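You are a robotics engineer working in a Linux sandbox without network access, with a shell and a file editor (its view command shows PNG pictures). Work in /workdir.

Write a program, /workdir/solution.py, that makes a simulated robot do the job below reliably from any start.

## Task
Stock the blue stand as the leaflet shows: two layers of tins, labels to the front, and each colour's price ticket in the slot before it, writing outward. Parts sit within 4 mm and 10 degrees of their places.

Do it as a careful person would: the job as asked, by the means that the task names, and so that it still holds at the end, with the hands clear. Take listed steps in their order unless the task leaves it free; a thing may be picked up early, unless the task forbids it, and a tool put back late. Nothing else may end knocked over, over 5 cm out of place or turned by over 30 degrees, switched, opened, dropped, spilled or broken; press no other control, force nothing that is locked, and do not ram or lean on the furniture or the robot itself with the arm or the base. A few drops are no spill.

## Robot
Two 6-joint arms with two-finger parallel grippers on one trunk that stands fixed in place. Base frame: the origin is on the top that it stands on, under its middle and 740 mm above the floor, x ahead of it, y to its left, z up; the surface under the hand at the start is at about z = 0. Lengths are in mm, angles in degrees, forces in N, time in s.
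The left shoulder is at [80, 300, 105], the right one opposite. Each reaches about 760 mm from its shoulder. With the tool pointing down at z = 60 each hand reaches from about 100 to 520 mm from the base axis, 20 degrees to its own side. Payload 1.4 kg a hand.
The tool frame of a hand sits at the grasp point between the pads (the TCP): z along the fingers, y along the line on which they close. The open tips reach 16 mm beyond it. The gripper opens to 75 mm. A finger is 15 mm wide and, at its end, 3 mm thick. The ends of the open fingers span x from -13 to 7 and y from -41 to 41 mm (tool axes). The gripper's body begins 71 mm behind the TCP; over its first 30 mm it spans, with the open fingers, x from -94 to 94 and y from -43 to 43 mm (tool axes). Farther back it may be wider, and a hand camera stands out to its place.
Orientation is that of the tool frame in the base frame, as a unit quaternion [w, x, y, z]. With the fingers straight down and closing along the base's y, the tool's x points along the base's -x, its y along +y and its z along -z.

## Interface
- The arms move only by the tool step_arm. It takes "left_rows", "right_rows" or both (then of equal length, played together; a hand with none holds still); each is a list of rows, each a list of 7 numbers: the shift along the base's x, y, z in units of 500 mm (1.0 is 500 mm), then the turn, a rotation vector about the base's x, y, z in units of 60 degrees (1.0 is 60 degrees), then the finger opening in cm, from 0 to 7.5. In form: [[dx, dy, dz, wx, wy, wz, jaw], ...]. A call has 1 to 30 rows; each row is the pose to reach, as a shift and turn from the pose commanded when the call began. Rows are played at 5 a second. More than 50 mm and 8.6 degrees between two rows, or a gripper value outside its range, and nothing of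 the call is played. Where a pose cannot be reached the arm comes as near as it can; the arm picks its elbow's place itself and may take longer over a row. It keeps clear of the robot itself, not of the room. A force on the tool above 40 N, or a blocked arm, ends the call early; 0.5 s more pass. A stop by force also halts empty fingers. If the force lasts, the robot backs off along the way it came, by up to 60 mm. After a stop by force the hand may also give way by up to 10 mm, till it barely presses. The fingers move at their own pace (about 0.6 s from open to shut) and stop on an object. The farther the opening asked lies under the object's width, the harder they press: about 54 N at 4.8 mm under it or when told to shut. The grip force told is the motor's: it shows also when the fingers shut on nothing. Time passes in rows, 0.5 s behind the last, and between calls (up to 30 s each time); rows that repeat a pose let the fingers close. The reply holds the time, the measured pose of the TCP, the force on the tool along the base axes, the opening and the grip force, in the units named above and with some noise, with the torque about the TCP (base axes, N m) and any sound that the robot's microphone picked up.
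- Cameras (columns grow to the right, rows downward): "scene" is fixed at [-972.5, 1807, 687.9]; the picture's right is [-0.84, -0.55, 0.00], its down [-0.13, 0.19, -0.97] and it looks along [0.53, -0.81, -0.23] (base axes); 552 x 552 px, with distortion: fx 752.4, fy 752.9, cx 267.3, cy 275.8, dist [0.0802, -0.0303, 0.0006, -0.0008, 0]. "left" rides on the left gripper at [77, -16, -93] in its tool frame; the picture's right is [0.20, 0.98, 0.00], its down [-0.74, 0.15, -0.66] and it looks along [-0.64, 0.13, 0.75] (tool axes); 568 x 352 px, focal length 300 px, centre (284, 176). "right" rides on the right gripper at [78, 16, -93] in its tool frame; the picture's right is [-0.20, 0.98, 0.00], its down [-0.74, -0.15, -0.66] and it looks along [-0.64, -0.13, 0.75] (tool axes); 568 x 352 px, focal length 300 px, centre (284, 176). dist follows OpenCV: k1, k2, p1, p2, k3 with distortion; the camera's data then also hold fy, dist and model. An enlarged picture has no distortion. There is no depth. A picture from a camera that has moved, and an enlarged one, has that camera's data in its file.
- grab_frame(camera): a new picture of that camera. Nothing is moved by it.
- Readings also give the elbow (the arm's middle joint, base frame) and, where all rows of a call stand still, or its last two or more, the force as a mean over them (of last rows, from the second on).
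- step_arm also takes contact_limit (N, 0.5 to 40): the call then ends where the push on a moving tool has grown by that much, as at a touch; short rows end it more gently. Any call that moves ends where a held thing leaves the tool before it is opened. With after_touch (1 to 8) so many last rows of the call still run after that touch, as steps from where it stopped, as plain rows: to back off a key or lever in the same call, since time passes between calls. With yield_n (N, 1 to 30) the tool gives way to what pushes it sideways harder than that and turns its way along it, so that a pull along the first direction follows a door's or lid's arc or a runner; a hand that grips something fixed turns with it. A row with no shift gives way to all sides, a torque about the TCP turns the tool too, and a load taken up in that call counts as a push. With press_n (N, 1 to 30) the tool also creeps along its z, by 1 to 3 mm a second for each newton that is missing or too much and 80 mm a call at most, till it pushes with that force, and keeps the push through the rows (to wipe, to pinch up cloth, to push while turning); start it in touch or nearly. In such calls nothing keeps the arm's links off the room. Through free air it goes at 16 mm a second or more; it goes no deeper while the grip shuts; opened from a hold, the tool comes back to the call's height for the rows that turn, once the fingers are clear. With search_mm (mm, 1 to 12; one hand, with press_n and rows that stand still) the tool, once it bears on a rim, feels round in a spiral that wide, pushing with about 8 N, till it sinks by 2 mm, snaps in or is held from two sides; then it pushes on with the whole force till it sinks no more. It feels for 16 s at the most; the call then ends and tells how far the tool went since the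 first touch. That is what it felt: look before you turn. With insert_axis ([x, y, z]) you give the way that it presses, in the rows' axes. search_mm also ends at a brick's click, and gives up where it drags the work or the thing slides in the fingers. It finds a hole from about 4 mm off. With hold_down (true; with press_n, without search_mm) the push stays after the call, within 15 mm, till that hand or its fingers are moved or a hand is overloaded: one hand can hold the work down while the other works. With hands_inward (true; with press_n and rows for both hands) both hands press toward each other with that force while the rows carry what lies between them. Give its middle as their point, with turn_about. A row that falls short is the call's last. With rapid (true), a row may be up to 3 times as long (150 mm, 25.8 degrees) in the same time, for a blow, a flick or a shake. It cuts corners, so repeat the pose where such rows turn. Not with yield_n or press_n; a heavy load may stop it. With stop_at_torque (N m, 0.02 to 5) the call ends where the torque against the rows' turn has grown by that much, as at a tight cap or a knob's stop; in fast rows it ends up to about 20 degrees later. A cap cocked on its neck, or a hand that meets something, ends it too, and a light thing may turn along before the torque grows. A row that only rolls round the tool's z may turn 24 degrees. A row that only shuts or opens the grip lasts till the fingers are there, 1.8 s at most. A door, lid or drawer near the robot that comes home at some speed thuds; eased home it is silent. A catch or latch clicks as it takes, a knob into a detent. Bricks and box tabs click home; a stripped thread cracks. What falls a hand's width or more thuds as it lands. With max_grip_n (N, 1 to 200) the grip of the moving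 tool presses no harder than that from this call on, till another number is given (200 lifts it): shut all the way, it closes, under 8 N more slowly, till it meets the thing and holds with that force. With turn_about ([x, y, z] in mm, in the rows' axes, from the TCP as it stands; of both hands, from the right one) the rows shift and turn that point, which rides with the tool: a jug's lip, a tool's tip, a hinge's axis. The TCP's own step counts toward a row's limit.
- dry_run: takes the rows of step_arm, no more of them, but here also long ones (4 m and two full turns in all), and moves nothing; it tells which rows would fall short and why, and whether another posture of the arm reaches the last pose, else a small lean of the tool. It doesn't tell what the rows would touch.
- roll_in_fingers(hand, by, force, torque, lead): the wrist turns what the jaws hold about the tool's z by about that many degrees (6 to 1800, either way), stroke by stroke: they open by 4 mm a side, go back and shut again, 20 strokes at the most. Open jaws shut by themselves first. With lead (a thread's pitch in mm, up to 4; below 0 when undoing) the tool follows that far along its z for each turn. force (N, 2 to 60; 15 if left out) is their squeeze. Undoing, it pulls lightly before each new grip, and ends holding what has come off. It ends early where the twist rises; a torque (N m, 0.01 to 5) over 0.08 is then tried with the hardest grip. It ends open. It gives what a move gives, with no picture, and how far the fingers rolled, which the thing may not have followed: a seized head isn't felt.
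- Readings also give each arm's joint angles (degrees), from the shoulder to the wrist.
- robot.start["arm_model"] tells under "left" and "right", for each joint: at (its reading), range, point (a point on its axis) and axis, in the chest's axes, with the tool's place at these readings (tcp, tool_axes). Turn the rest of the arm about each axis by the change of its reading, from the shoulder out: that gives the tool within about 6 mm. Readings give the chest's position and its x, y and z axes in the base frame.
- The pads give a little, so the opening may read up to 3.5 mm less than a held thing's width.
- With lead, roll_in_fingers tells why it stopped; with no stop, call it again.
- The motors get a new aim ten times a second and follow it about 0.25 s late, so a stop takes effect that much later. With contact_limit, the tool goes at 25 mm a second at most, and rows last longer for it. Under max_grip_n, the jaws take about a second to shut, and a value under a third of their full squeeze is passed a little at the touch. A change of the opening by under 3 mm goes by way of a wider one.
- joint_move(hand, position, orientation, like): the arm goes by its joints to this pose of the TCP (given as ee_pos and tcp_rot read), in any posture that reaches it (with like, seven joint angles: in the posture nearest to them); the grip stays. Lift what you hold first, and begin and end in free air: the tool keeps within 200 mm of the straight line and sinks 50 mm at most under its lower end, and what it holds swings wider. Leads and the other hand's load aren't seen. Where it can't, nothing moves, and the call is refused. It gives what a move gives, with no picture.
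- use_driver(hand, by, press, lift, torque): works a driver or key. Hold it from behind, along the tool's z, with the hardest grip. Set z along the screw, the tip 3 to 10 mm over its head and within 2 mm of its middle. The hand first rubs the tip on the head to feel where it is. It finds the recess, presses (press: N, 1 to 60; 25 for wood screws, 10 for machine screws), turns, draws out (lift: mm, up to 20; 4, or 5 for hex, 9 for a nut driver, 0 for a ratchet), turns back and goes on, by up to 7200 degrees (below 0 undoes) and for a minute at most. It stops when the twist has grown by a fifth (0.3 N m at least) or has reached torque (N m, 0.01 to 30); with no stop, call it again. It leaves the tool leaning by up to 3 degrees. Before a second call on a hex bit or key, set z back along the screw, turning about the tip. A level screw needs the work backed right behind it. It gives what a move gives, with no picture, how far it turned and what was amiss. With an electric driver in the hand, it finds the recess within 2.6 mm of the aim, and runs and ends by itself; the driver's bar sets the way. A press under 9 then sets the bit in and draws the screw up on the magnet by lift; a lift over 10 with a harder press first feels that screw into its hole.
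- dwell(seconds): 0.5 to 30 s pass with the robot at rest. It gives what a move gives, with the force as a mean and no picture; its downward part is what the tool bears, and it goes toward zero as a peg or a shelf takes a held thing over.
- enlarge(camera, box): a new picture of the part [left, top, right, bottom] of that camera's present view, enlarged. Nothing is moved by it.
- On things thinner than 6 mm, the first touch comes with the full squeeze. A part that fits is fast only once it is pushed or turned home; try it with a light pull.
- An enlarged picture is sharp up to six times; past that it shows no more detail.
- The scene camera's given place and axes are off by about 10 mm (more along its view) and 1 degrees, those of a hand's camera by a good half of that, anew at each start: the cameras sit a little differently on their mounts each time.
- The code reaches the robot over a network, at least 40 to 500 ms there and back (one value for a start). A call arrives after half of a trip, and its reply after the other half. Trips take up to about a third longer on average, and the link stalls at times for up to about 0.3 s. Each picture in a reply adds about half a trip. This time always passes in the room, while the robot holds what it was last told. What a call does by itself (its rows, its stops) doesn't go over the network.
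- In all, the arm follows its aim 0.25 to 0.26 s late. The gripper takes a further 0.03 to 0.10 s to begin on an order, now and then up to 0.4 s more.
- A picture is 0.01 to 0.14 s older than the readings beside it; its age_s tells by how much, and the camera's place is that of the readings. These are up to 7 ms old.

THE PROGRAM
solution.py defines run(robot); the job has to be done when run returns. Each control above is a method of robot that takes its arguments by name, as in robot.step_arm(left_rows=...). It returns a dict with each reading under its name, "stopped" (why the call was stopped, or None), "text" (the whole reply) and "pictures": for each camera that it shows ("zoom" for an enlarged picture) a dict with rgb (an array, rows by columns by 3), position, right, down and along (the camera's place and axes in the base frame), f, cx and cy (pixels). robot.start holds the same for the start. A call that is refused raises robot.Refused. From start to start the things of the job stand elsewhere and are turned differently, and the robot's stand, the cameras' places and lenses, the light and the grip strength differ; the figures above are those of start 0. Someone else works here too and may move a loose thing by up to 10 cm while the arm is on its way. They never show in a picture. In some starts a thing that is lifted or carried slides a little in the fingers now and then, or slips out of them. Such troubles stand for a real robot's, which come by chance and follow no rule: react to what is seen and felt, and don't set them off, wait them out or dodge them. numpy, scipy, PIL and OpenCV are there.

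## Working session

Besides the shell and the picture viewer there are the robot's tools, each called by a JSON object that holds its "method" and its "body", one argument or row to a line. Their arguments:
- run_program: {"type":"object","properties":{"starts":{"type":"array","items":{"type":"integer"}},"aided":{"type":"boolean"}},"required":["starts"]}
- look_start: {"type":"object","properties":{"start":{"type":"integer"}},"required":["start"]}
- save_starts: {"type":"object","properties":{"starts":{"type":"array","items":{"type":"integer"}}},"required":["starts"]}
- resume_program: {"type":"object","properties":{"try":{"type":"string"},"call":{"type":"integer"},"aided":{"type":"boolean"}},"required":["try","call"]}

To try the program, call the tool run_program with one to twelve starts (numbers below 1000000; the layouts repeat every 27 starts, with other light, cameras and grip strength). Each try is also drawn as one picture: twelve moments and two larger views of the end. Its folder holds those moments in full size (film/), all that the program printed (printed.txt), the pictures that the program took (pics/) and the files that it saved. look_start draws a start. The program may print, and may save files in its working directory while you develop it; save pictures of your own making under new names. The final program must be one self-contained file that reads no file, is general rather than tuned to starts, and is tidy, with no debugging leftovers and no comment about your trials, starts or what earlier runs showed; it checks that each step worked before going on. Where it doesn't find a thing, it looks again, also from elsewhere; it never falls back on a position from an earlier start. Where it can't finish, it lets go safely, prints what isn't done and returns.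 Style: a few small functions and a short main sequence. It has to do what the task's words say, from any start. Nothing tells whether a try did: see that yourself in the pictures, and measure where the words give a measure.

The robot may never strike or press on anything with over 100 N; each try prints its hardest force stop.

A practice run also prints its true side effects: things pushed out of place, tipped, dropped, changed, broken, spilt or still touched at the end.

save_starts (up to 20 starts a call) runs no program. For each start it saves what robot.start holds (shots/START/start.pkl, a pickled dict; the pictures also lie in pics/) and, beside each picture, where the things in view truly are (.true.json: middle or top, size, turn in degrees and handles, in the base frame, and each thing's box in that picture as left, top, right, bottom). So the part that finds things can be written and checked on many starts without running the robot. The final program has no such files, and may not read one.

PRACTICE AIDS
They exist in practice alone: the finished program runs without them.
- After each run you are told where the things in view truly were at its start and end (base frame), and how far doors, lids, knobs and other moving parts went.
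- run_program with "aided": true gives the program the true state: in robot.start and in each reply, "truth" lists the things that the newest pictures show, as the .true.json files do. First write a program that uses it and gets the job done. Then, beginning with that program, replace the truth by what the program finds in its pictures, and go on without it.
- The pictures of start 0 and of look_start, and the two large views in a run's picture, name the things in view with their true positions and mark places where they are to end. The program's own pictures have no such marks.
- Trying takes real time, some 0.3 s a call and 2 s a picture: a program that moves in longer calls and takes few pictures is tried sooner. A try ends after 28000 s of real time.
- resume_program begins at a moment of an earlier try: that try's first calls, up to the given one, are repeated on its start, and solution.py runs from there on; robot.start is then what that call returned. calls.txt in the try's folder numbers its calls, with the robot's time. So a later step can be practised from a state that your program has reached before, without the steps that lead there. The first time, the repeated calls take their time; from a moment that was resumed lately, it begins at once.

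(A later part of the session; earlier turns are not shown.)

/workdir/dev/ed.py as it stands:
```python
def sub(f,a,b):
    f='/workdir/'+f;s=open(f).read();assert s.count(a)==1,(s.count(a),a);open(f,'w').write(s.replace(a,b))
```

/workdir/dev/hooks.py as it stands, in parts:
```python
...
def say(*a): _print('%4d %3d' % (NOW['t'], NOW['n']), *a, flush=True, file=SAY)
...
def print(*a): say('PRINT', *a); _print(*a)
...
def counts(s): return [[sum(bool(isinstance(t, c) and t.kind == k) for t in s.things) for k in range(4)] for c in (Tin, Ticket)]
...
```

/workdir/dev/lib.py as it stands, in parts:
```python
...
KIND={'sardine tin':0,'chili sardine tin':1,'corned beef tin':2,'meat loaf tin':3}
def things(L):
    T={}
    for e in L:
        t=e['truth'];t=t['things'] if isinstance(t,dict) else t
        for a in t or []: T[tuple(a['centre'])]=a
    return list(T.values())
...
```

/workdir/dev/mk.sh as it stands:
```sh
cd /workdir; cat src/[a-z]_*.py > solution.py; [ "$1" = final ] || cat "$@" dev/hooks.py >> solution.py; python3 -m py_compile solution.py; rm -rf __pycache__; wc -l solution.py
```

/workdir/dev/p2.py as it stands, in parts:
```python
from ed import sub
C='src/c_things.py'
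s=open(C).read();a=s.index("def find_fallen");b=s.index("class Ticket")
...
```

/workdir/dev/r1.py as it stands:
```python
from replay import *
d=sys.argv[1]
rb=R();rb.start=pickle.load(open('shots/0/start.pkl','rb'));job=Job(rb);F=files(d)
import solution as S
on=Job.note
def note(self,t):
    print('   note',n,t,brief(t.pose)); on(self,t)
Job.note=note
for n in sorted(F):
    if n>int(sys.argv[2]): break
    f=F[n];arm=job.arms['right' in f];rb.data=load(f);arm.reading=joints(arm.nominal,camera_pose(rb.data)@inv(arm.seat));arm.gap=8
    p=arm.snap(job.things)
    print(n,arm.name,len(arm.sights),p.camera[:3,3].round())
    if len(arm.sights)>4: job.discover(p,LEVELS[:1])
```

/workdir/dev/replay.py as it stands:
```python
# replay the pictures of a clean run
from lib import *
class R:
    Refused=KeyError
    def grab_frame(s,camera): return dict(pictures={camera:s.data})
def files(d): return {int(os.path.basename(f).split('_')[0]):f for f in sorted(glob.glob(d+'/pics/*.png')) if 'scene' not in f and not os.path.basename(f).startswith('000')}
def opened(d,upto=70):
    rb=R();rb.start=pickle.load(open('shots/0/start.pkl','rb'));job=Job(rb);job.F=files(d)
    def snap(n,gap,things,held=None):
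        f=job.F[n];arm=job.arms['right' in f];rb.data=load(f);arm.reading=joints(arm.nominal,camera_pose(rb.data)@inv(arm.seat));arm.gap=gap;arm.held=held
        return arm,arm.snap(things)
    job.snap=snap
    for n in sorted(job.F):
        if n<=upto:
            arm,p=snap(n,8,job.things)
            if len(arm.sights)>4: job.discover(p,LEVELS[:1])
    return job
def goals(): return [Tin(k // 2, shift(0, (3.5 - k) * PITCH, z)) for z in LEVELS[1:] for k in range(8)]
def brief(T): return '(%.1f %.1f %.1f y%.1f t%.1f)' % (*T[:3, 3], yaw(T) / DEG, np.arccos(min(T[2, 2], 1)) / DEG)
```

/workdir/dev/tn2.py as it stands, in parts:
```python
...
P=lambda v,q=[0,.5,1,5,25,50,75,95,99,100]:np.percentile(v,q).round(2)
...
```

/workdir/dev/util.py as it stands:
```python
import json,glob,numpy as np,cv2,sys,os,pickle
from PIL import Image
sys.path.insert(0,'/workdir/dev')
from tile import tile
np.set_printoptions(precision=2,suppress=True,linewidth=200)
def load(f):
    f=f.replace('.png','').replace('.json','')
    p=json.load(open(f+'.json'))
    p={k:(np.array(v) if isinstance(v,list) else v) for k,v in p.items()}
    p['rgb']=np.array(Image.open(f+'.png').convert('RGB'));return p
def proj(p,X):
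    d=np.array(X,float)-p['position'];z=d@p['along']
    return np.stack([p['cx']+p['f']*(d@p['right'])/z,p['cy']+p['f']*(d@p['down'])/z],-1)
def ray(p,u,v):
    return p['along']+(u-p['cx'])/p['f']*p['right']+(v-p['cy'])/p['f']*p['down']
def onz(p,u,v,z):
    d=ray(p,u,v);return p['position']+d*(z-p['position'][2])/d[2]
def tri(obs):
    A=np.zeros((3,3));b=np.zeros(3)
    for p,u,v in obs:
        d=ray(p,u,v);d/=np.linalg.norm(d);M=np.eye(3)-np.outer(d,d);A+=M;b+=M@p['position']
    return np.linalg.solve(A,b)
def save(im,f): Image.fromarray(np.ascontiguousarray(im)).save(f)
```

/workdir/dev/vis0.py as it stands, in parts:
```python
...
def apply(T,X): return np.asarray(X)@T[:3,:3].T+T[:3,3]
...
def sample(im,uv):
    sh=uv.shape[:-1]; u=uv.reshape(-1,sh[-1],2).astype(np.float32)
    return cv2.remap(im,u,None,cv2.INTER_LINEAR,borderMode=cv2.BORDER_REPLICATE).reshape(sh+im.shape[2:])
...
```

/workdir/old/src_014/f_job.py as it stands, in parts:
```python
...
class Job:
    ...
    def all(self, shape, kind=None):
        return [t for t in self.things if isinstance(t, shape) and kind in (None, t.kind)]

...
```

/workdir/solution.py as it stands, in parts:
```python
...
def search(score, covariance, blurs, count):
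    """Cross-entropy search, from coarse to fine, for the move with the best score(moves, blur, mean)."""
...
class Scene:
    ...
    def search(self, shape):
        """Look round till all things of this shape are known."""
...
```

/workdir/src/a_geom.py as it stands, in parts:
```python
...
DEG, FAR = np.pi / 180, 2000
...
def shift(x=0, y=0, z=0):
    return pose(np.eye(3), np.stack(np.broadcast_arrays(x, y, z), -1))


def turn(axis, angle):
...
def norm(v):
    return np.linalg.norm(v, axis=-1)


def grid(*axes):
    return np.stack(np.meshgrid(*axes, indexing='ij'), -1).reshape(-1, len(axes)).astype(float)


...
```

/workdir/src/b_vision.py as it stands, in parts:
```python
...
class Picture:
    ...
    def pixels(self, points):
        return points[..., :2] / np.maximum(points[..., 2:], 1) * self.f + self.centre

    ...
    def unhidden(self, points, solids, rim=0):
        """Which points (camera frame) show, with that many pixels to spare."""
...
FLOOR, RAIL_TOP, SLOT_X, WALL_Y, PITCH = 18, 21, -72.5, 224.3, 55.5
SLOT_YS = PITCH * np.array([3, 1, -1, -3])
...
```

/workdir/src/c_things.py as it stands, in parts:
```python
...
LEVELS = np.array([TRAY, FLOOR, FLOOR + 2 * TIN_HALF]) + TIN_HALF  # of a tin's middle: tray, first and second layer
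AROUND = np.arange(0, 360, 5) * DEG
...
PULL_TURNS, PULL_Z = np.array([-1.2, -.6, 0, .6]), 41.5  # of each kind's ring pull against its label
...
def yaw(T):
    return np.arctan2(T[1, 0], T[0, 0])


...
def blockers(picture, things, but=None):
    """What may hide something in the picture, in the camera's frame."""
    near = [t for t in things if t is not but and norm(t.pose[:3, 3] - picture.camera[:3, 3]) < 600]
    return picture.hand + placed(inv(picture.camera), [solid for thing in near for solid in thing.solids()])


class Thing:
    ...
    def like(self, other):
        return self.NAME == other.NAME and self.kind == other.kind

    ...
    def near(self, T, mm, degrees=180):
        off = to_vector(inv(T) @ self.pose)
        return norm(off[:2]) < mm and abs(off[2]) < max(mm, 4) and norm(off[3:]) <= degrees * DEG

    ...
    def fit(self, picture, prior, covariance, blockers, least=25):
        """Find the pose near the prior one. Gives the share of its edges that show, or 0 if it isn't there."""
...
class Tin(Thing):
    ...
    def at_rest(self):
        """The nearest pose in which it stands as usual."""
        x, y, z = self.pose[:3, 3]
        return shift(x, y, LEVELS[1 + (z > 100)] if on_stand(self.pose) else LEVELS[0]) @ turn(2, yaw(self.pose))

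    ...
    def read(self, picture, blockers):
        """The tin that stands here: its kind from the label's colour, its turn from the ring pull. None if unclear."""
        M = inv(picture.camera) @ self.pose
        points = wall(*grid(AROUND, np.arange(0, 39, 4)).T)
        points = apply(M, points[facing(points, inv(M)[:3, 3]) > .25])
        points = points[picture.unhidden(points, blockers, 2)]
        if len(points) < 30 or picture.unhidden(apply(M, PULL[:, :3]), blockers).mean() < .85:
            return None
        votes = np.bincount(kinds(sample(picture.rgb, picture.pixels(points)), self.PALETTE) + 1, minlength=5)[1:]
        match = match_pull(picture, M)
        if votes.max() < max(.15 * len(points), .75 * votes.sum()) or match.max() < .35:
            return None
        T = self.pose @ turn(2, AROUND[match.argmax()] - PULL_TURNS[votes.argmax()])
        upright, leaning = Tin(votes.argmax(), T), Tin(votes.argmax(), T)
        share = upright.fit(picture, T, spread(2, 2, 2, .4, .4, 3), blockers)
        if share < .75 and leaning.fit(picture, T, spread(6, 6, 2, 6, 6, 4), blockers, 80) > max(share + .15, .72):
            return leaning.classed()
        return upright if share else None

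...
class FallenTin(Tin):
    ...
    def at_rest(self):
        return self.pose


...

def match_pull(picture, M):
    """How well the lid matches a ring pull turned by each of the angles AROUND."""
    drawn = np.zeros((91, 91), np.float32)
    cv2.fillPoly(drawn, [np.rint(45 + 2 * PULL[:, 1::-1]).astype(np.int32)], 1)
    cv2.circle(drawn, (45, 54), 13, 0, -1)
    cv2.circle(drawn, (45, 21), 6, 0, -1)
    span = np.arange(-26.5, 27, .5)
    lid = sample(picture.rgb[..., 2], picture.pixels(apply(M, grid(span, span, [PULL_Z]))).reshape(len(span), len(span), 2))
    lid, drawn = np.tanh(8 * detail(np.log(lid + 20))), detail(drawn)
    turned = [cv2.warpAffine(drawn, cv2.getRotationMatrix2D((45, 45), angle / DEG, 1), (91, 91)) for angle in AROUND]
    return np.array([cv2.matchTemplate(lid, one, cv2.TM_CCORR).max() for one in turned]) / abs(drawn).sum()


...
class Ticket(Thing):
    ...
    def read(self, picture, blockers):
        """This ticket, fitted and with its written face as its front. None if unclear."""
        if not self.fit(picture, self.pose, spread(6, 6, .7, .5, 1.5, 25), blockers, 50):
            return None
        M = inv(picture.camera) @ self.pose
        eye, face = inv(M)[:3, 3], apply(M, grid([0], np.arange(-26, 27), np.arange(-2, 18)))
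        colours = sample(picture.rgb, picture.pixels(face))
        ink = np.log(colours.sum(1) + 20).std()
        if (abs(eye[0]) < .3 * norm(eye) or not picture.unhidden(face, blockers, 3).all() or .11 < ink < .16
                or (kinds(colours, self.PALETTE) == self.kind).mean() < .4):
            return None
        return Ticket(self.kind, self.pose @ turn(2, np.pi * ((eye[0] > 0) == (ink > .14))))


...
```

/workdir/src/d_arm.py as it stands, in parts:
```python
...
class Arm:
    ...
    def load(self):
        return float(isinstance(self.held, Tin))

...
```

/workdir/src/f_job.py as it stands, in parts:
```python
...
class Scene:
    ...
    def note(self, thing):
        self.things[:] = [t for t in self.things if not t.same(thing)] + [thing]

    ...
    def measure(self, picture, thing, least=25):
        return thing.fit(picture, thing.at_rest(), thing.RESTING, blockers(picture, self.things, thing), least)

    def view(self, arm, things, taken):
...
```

```bash
cd /workdir; cat >> dev/tn2.py <<'E'
print('read rot',P([norm(e['read'][1][3:])/DEG for e in rd]),'tilt',P([norm(e['read'][1][3:5])/DEG for e in rd]),'shift',P([norm(e['read'][1][:3]) for e in rd]))
def lead(m): return m.max()-np.roll(m,-m.argmax())[5:-4].max()
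print('lead of reads',P([lead(e['match']) for e in rd]))
wrong=[e for e in D if e['pullfree']>.85 and e['eye'][2]>60 and abs((e['match'].argmax()*5-PULL_TURNS[e['kind']]/DEG+180)%360-180)>15]
print('wrong peaks',[(round(e['match'].max(),2),round(lead(e['match']),2)) for e in wrong])
T=pickle.load(open('dev/tk1.pkl','rb'))+pickle.load(open('dev/tk2.pkl','rb'))
T=[e for e in T if abs(e['eye'][0])>=.3*norm(e['eye']) and e['free'][10:63,6:26].all()]
print('ticket rot',P([min(norm(e['off'][3:]),abs(np.pi-norm(e['off'][3:])))/DEG for e in T]))
E
export OMP_NUM_THREADS=1 PYTHONPATH=$PYTHONPATH:dev; timeout 100 python3 dev/tn2.py | tail -4
```

```text
read rot [0.   0.01 0.01 0.02 0.04 0.08 0.21 0.96 3.56 9.67] tilt [0.   0.   0.   0.01 0.02 0.04 0.07 0.22 0.5  3.04] shift [0.   0.01 0.01 0.02 0.06 0.14 0.33 1.12 2.18 4.38]
lead of reads [0.03 0.07 0.07 0.11 0.18 0.23 0.28 0.31 0.33 0.35]
wrong peaks [(np.float32(0.3), np.float32(0.01)), (np.float32(0.17), np.float32(0.01)), (np.float32(0.2), np.float32(0.01)), (np.float32(0.2), np.float32(0.01)), (np.float32(0.3), np.float32(0.07)), (np.float32(0.28), np.float32(0.01)), (np.float32(0.25), np.float32(0.01)), (np.float32(0.21), np.float32(0.03)), (np.float32(0.17), np.float32(0.02)), (np.float32(0.15), np.float32(0.03))]
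ticket rot [ 0.07  0.16  0.18  0.38  0.93  1.4   2.08  3.18  4.   19.96]
```

```bash
cd /workdir; cat > dev/e1.py <<'E'
from ed import sub
sub('src/c_things.py','''        match = match_pull(picture, M)
        if votes.max() < max(.15 * len(points), .75 * votes.sum()) or match.max() < .35:
            return None
        T = self.pose @ turn(2, AROUND[match.argmax()] - PULL_TURNS[votes.argmax()])
''','''        angle = pull_angle(picture, M)
        if votes.max() < max(.15 * len(points), .75 * votes.sum()) or angle is None:
            return None
        T = self.pose @ turn(2, angle - PULL_TURNS[votes.argmax()])
''')
sub('src/c_things.py','''def match_pull(picture, M):
    """How well the lid matches a ring pull turned by each of the angles AROUND."""
''','''def pull_angle(picture, M):
    """How the ring pull on this lid is turned. None unless one angle matches clearly best."""
''')
sub('src/c_things.py','''    return np.array([cv2.matchTemplate(lid, one, cv2.TM_CCORR).max() for one in turned]) / abs(drawn).sum()
''','''    match = np.array([cv2.matchTemplate(lid, one, cv2.TM_CCORR).max() for one in turned]) / abs(drawn).sum()
    rival = np.roll(match, -match.argmax())[5:-4].max()
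    return AROUND[match.argmax()] if match.max() > max(.35, rival + .08) else None
''')
sub('src/c_things.py','''        """This ticket, fitted and with its written face as its front. None if unclear."""''','''        """This ticket, fitted; its front is the face with thin dark strokes in the middle. None if unclear."""''')
sub('src/c_things.py','''apply(M, grid([0], np.arange(-26, 27), np.arange(-2, 18)))
        colours = sample(picture.rgb, picture.pixels(face))
        ink = np.log(colours.sum(1) + 20).std()
        if (abs(eye[0]) < .3 * norm(eye) or not picture.unhidden(face, blockers, 3).all() or .11 < ink < .16
''','''apply(M, grid([0], np.arange(-26, 27), np.arange(-2, 20))).reshape(53, 22, 3)
        colours = sample(picture.rgb, picture.pixels(face))
        ink = cv2.morphologyEx(np.log(colours.sum(-1) + 20), cv2.MORPH_BLACKHAT, np.ones((1, 11)))[16:-16].mean()
        if (abs(eye[0]) < .3 * norm(eye) or not picture.unhidden(face, blockers, 3).all() or .04 < ink < .08
''')
sub('src/c_things.py','(ink > .14)','(ink > .06)')
sub('src/f_job.py','''        return thing.fit(picture, thing.at_rest(), thing.RESTING, blockers(picture, self.things, thing), least)
''','''        """Fit a resting thing where it is expected. If it now reads as another kind or facing another way, that counts."""
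        hidden = blockers(picture, self.things, thing)
        found = thing.fit(picture, thing.at_rest(), thing.RESTING, hidden, least)
        fresh = found and not thing.fallen and type(thing)(thing.kind, thing.at_rest()).read(picture, hidden)
        if fresh and not (fresh.like(thing) and fresh.near(thing.pose, 15, thing.TOLERANCE[1])):
            self.note(fresh)
        return found
''')
E
export OMP_NUM_THREADS=1 PYTHONPATH=$PYTHONPATH:dev; python3 dev/e1.py; grep -n "match_pull" src/*; cat dev/ed.py
```

```text
def sub(f,a,b):
    f='/workdir/'+f;s=open(f).read();assert s.count(a)==1,(s.count(a),a);open(f,'w').write(s.replace(a,b))
```

```bash
cd /workdir; export OMP_NUM_THREADS=1 PYTHONPATH=$PYTHONPATH:dev; python3 -c "
from ed import sub
sub('src/f_job.py','fresh = found and not thing.fallen and type','fresh = not thing.fallen and type')"
sh dev/mk.sh final; timeout 300 python3 dev/r1.py runs/030_start403 110 | grep note; cat > dev/r2.py <<'E'
from replay import *
d='runs/030_start403';job=opened(d,67)
for n in 387,404,414,615,723,726,730:
    job.things[:]=[]
    arm,p=job.snap(n,75 if n<700 else 15,job.things)
    t=Tin(0,shift(-110,445,LEVELS[0])@turn(2,-32*DEG) if n<400 else shift(0,194,LEVELS[2]));job.things[:]=[t]
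    print(n,round(job.measure(p,t),2),[(str(x),brief(x.pose)) for x in job.things])
for n in 675,693,716,723:
    job.things[:]=[]
    arm,p=job.snap(n,15,job.things)
    job.things[:]=[Ticket(k,shift(SLOT_X,y,31)) for k,y in enumerate(SLOT_YS)]
    for t in list(job.things): print(n,t,round(job.measure(p,t),2),end='; ')
    print([(x.kind,round(yaw(x.pose)/DEG)) for x in job.things])
E
timeout 200 python3 dev/r2.py
```

```text
1522 solution.py
   note 21 red tin at y 280, z 48 (-89.8 280.5 48.9 y53.2 t0.2)
   note 21 yellow tin at y 298, z 46 (59.8 298.2 46.2 y-50.7 t0.4)
   note 28 red ticket at y 140, z 28 (-134.7 140.5 28.3 y-14.2 t0.9)
   note 30 red tin at y -284, z 49 (-66.7 -284.4 49.9 y-25.8 t0.3)
   note 30 red tin at y -324, z 49 (7.4 -324.4 49.8 y-21.4 t0.3)
   note 30 orange tin at y -283, z 46 (83.0 -283.1 46.8 y34.1 t0.2)
   note 54 green tin at y -368, z 50 (-66.8 -368.0 50.6 y-34.4 t0.1)
   note 57 yellow tin at y 328, z 50 (-23.6 328.0 50.1 y0.9 t0.2)
   note 63 orange ticket at y 44, z 28 (-158.3 44.2 28.7 y-13.1 t0.4)
   note 71 green ticket at y -52, z 27 (-181.1 -52.5 27.7 y-13.6 t1.6)
   note 79 yellow ticket at y -149, z 29 (-205.8 -149.0 29.0 y-13.7 t0.0)
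   note 84 red tin at y -409, z 49 (9.3 -409.1 49.5 y69.4 t0.6)
   note 84 orange tin at y -368, z 48 (83.1 -368.2 48.2 y49.6 t0.4)
   note 84 green tin at y -452, z 48 (83.5 -452.1 48.3 y-21.2 t0.3)
   note 88 orange tin at y 361, z 48 (-101.4 361.7 48.3 y23.1 t0.2)
   note 94 yellow tin at y -449, z 46 (-66.7 -449.8 46.7 y-20.5 t0.4)
   note 105 orange tin at y 413, z 48 (-31.6 413.7 48.7 y-6.4 t0.5)
   note 108 yellow tin at y 463, z 50 (38.8 463.1 50.0 y13.2 t0.3)
   note 108 green tin at y 380, z 49 (45.7 380.6 49.9 y66.9 t0.3)
387 0.64 [('green tin at y 445, z 49', '(-109.7 446.0 49.0 y32.0 t0.6)')]
404 0.66 [('green tin at y 193, z 151', '(0.5 193.8 151.0 y64.2 t0.6)')]
414 0.76 [('green tin at y 196, z 149', '(-0.5 196.3 149.4 y7.7 t0.4)')]
615 0.67 [('green tin at y 196, z 148', '(1.7 196.3 148.7 y64.7 t0.3)')]
723 0 [('green tin at y 194, z 149', '(0.0 194.0 149.2 y0.0 t0.0)')]
726 0 [('green tin at y 194, z 149', '(0.0 194.0 149.2 y0.0 t0.0)')]
730 0.62 [('green tin at y 193, z 149', '(0.1 193.9 149.7 y64.1 t0.7)')]
675 green ticket at y 166, z 31 0; 675 red ticket at y 56, z 30 1.0; 675 yellow ticket at y -56, z 30 1.0; 675 orange ticket at y -166, z 31 0; [(0, 0), (1, 0), (2, 0), (3, 0)]
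693 green ticket at y 166, z 31 0; 693 red ticket at y 55, z 31 0; 693 yellow ticket at y -56, z 30 1.0; 693 orange ticket at y -165, z 30 0.99; [(0, 0), (1, 0), (3, 0), (2, -180)]
716 green ticket at y 166, z 31 0; 716 red ticket at y 55, z 31 0; 716 yellow ticket at y -55, z 31 0; 716 orange ticket at y -164, z 30 1.0; [(0, 0), (1, 0), (2, 0), (3, 0)]
723 green ticket at y 168, z 30 1.0; 723 red ticket at y 55, z 31 0; 723 yellow ticket at y -55, z 31 0; 723 orange ticket at y -166, z 31 0; [(0, -1), (1, 0), (2, 0), (3, 0)]
```

```bash
cd /workdir; cat > dev/lo.py <<'E'
from lib import *
np.set_printoptions(precision=1)
for d in sys.argv[1:]:
    L=pickle.load(open(d+'/log.pkl','rb'));S=[e for e in L if e['e']=='snap' and e['truth']]
    if not S: continue
    y0=None;hist={}
    for e in S:
        for a in e['truth']:
            if a['name'] in KIND: hist.setdefault('all',[]).append((e['n'],a['name'],np.array(a['centre']),a))
    print(d,hist['all'][0][3]);break
E
export OMP_NUM_THREADS=1 PYTHONPATH=$PYTHONPATH:dev; python3 dev/lo.py runs/029_*; grep -h "inspect" runs/024_*/say.txt | cut -c1-150 | head -40
```

```text
runs/029_start351 {'name': 'sardine tin', 'centre': [209.0, -417.0, 48.0], 'size': [54.0, 54.0, 88.0], 'yaw': -124.0, 'tilt': 0, 'foot_top_z': [4.0, 91.0]}
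 662 319 inspect 4 views [[1.0], [0.6], [0.1], [2.3], [1.7], [0.9], [1.5], [0.2]]
1063 536 inspect 3 views [[2.6], [1.2], [3.2], [2.9], [0.7], [0.4], [2.2], [1.3]]
1522 802 inspect 8 views [[1.3], [1.0], [0.5], [0.6], [0.4], [0.6], [1.5], [0.7], [0.0], [0.2], [3.2], [0.4]]
 750 329 inspect 4 views [[0.8], [1.0], [0.5], [0.4], [0.1], [0.9], [1.0], [0.5]]
1185 548 inspect 5 views [[1.0], [0.7], [1.2], [0.9], [2.8], [0.6], [0.4], [0.3]]
1430 670 inspect 8 views [[1.0], [0.4], [1.6], [0.6], [0.6], [0.7], [0.8], [1.8], [2.1], [0.5], [1.8], [0.4]]
 743 306 inspect 3 views [[1.3], [1.8], [1.3], [1.3], [0.7], [1.8], [0.4], [0.6]]
1165 509 inspect 3 views [[1.6], [0.7], [0.8], [0.9], [0.7], [1.0], [1.0], [1.0]]
1363 597 inspect 7 views [[0.3], [1.3], [0.5], [1.0], [1.2], [1.8], [0.9], [0.8], [1.6], [0.7], [1.1], [0.7]]
 798 374 inspect 3 views [[1.0], [1.8], [0.5], [1.2], [1.7], [1.8], [2.0], [0.8]]
1149 570 inspect 4 views [[1.7], [0.4], [0.8], [1.0], [1.1], [0.4], [1.4], [1.1]]
1304 652 inspect 5 views [[1.4], [1.6], [0.8], [1.7], [0.5], [0.8], [0.7], [1.3], [0.9], [0.7], [1.3], [0.2]]
 608 301 inspect 3 views [[0.6], [0.7], [1.5], [1.9], [1.8], [1.6], [0.3], [1.3]]
1020 535 inspect 3 views [[0.2], [1.9], [0.5], [0.4], [0.7], [2.0], [0.2], [1.4]]
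1178 621 inspect 7 views [[1.3], [1.6], [2.0], [1.1], [1.1], [0.8], [1.2], [0.9], [0.7], [2.3], [0.4], [0.8]]
 729 313 inspect 4 views [[0.2], [0.5], [0.9], [1.4], [0.8], [1.4], [0.4], [1.9]]
1134 509 inspect 3 views [[0.7], [1.6], [0.7], [0.6], [1.7], [1.3], [1.4], [0.9]]
1318 599 inspect 5 views [[1.1], [0.2], [0.3], [3.1], [0.5], [0.3], [1.8], [0.6], [1.6], [0.8], [2.3], [0.6]]
 715 319 inspect 4 views [[0.2], [0.7], [0.4], [1.9], [2.7], [0.6], [0.8], [0.6]]
1028 494 inspect 3 views [[0.4], [0.3], [0.5], [1.0], [1.3], [1.3], [1.2], [0.8]]
1171 577 inspect 5 views [[1.0], [0.9], [0.6], [1.5], [1.5], [0.9], [1.1], [1.3], [0.7], [1.6], [0.7], [1.5]]
 713 336 inspect 4 views [[1.1], [1.9], [1.3], [2.6], [2.2], [1.2], [0.5], [2.2]]
1179 608 inspect 2 views [[1.0], [1.0], [0.7], [0.8], [0.9], [1.5], [1.2], [1.8]]
1336 694 inspect 7 views [[0.2], [1.4], [1.3], [0.9], [0.6], [1.9], [0.4], [0.9], [0.5], [0.3], [0.4], [1.4]]
 714 345 inspect 5 views [[0.4], [0.6], [0.6], [0.5], [1.6], [1.0], [0.3], [1.4]]
1098 545 inspect 4 views [[0.8], [1.2], [0.6], [0.9], [0.5], [0.7], [0.3], [1.3]]
1236 625 inspect 5 views [[1.0], [1.8], [1.4], [1.3], [2.5], [1.3], [1.5], [3.1], [2.3], [1.1], [1.3], [1.4]]
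 751 348 inspect 4 views [[1.6], [1.3], [0.6], [0.7], [0.7], [1.8], [2.1], [1.6]]
1234 601 inspect 4 views [[1.3], [1.2], [1.1], [0.9], [1.3], [1.8], [1.8], [1.3]]
1404 689 inspect 6 views [[0.3], [1.0], [0.6], [1.4], [1.9], [1.2], [1.5], [0.5], [2.1], [1.9], [1.6], [1.1]]
 802 373 inspect 4 views [[1.6], [1.5], [1.2], [1.9], [0.9], [1.1], [0.7], [0.4]]
1194 583 inspect 6 views [[0.8], [0.6], [11.6], [1.0], [1.2], [1.9], [1.3], [2.2]]
1406 701 inspect 8 views [[1.1], [0.2], [1.5], [0.9], [0.7], [0.1], [1.0], [0.7], [0.9], [2.7], [0.8], [1.8]]
 657 296 inspect 2 views [[], [], []]
 747 338 inspect 3 views [[0.2], [0.7], [1.0], [0.3], [0.2], [1.1], [0.6], [0.6]]
1063 508 inspect 1 views [[0.8]]
1167 546 inspect 5 views [[1.6], [1.2], [2.0], [0.8], [0.3], [1.7], [1.5], [0.8]]
1334 631 inspect 5 views [[1.4], [1.3], [1.5], [0.2], [1.3], [1.8], [1.3], [0.4], [0.7], [0.8], [1.3], [2.2]]
```

```bash
cd /workdir; cat > dev/lo.py <<'E'
from lib import *
np.set_printoptions(precision=1)
ERR={0:[],1:[]};MOVES=[]
for d in sys.argv[1:]:
    L=pickle.load(open(d+'/log.pkl','rb'));S={e['n']:e for e in L if e['e']=='snap' and e['truth']}
    if not S: continue
    last=[a for e in list(S.values())[-60:] for a in e['truth'] if a['name'] in KIND and abs(a['centre'][0]-310)<5 and a['centre'][2] in (62,149)]
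    y0=min((-50,-100,-150,50),key=lambda y0:np.median([min(abs(a['centre'][1]-y0-(3.5-k)*PITCH) for k in (2*KIND[a['name']],2*KIND[a['name']]+1)) for a in last]))
    G=[np.array([0,(3.5-k)*PITCH,z]) for z in LEVELS[1:] for k in range(8)];H={i:[] for i in range(16)}
    for n,e in S.items():
        for a in e['truth']:
            if a['name'] not in KIND: continue
            c=np.array(a['centre'])-(310,y0,0)
            for i,g in enumerate(G):
                if norm((c-g)[:2])<8 and abs(c[2]-g[2])<1 and KIND[a['name']]==i%8//2 and abs(a['yaw']+90)<15: H[i].append((n,(c-g)[:2]))
    for f in L:
        if f['e']=='fit' and f['shape']=='Tin' and not f['held'] and f['ok'] and f['n'] in S:
            for i,g in enumerate(G):
                t=[o for n,o in H[i] if n==f['n']]
                if t and norm(f['pose'][:3,3]-g)<8: ERR[i//8].append(np.r_[(f['pose'][:2,3]-g[:2])-t[0],f['least'],S[f['n']]['sight'] is not None,norm(S[f['n']]['camera'][:3,3]-g)])
    for i in range(8):
        seq=[];
        for n,o in H[i]:
            if not seq or norm(o-seq[-1][1])>.1: seq.append((n,o))
        up=H[i+8][0][0] if H[i+8] else None
        if len(seq)>1: print(d[-3:],i,'upper at',up,' '.join('%d:(%.0f,%.1f)'%(n,*o) for n,o in seq))
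for k in 0,1:
    E=np.array(ERR[k]);print('layer',k,len(E),'mean',E[:,:2].mean(0),'sd',E[:,:2].std(0),'norm pct',np.percentile(norm(E[:,:2]),[50,90,99,100]))
    for name,m in (('sight',E[:,3]>0),('no sight',E[:,3]==0),('near',E[:,4]<200),('far',E[:,4]>=200)): print('   ',name,m.sum(),E[m,:2].mean(0),E[m,:2].std(0),np.percentile(norm(E[m,:2]),[50,90,99,100]))
E
export OMP_NUM_THREADS=1 PYTHONPATH=$PYTHONPATH:dev; timeout 200 python3 dev/lo.py runs/029_*
```

```text
351 3 upper at 791 493:(-1,1.2) 626:(-1,0.2) 791:(-1,1.2)
354 2 upper at 464 217:(-1,-1.2) 464:(-1,-0.2)
354 4 upper at 768 354:(-1,-0.2) 768:(-1,0.8)
359 5 upper at 579 229:(0,0.2) 327:(-1,0.2)
364 0 upper at 812 217:(-3,1.8) 238:(-1,-1.2)
364 1 upper at 865 299:(-2,-1.8) 356:(-2,-0.8)
366 5 upper at 569 262:(0,0.2) 411:(0,-0.8)
368 2 upper at 557 269:(0,0.8) 313:(-1,0.8)
370 1 upper at 469 248:(-1,-1.8) 284:(0,-0.8)
372 6 upper at None 216:(-1,0.8) 328:(0,-1.2)
layer 0 216 mean [ 0.2 -0.1] sd [0.5 0.8] norm pct [0.7 1.6 2.1 2.2]
    sight 215 [ 0.2 -0.1] [0.5 0.8] [0.7 1.6 2.  2.2]
    no sight 1 [1.6 1.4] [0. 0.] [2.2 2.2 2.2 2.2]
    near 104 [0.1 0. ] [0.5 0.6] [0.6 1.2 1.6 1.7]
    far 112 [ 0.3 -0.2] [0.5 0.9] [0.9 1.8 2.2 2.2]
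layer 1 245 mean [-0.2  0. ] sd [0.5 0.7] norm pct [0.7 1.4 2.1 2.4]
    sight 217 [-0.2  0. ] [0.5 0.7] [0.7 1.3 2.  2.2]
    no sight 28 [-0.5 -0. ] [0.7 1. ] [1.2 1.9 2.3 2.4]
    near 116 [-0.2  0. ] [0.5 0.7] [0.7 1.3 2.  2.2]
    far 129 [-0.2  0. ] [0.5 0.7] [0.7 1.4 2.  2.4]
```

```bash
cd /workdir; export OMP_NUM_THREADS=1 PYTHONPATH=$PYTHONPATH:dev; python3 -c "
from ed import sub
sub('src/c_things.py','min(.62 + .03 * goal.tries, .92)','min(.54 + .03 * goal.tries, .92)')
sub('src/c_things.py','3, 15, (8, 22)','3, 15, (9, 25)')"
sh dev/mk.sh final; cp -r src old/src_031; cp solution.py old/solution_031_clean.py; python3 - <<'E'
import re,glob,numpy as np
v=[]
for f in glob.glob('/workdir/runs/02[0149]_*/say.txt'):
    for l in open(f):
        m=re.search(r'left at \((\S+) (\S+) (\S+) y.*(OK|MISS)',l)
        if m and float(m[3])>50: v.append(np.hypot(float(m[1]),(float(m[2])%55.5)-27.75))
v=np.array(v);print(len(v),[(t,round((v>t).mean(),3)) for t in (2,2.28,2.6,3,4)])
E
```

```text
1522 solution.py
763 [(2, np.float64(0.079)), (2.28, np.float64(0.042)), (2.6, np.float64(0.021)), (3, np.float64(0.008)), (4, np.float64(0.001))]
```

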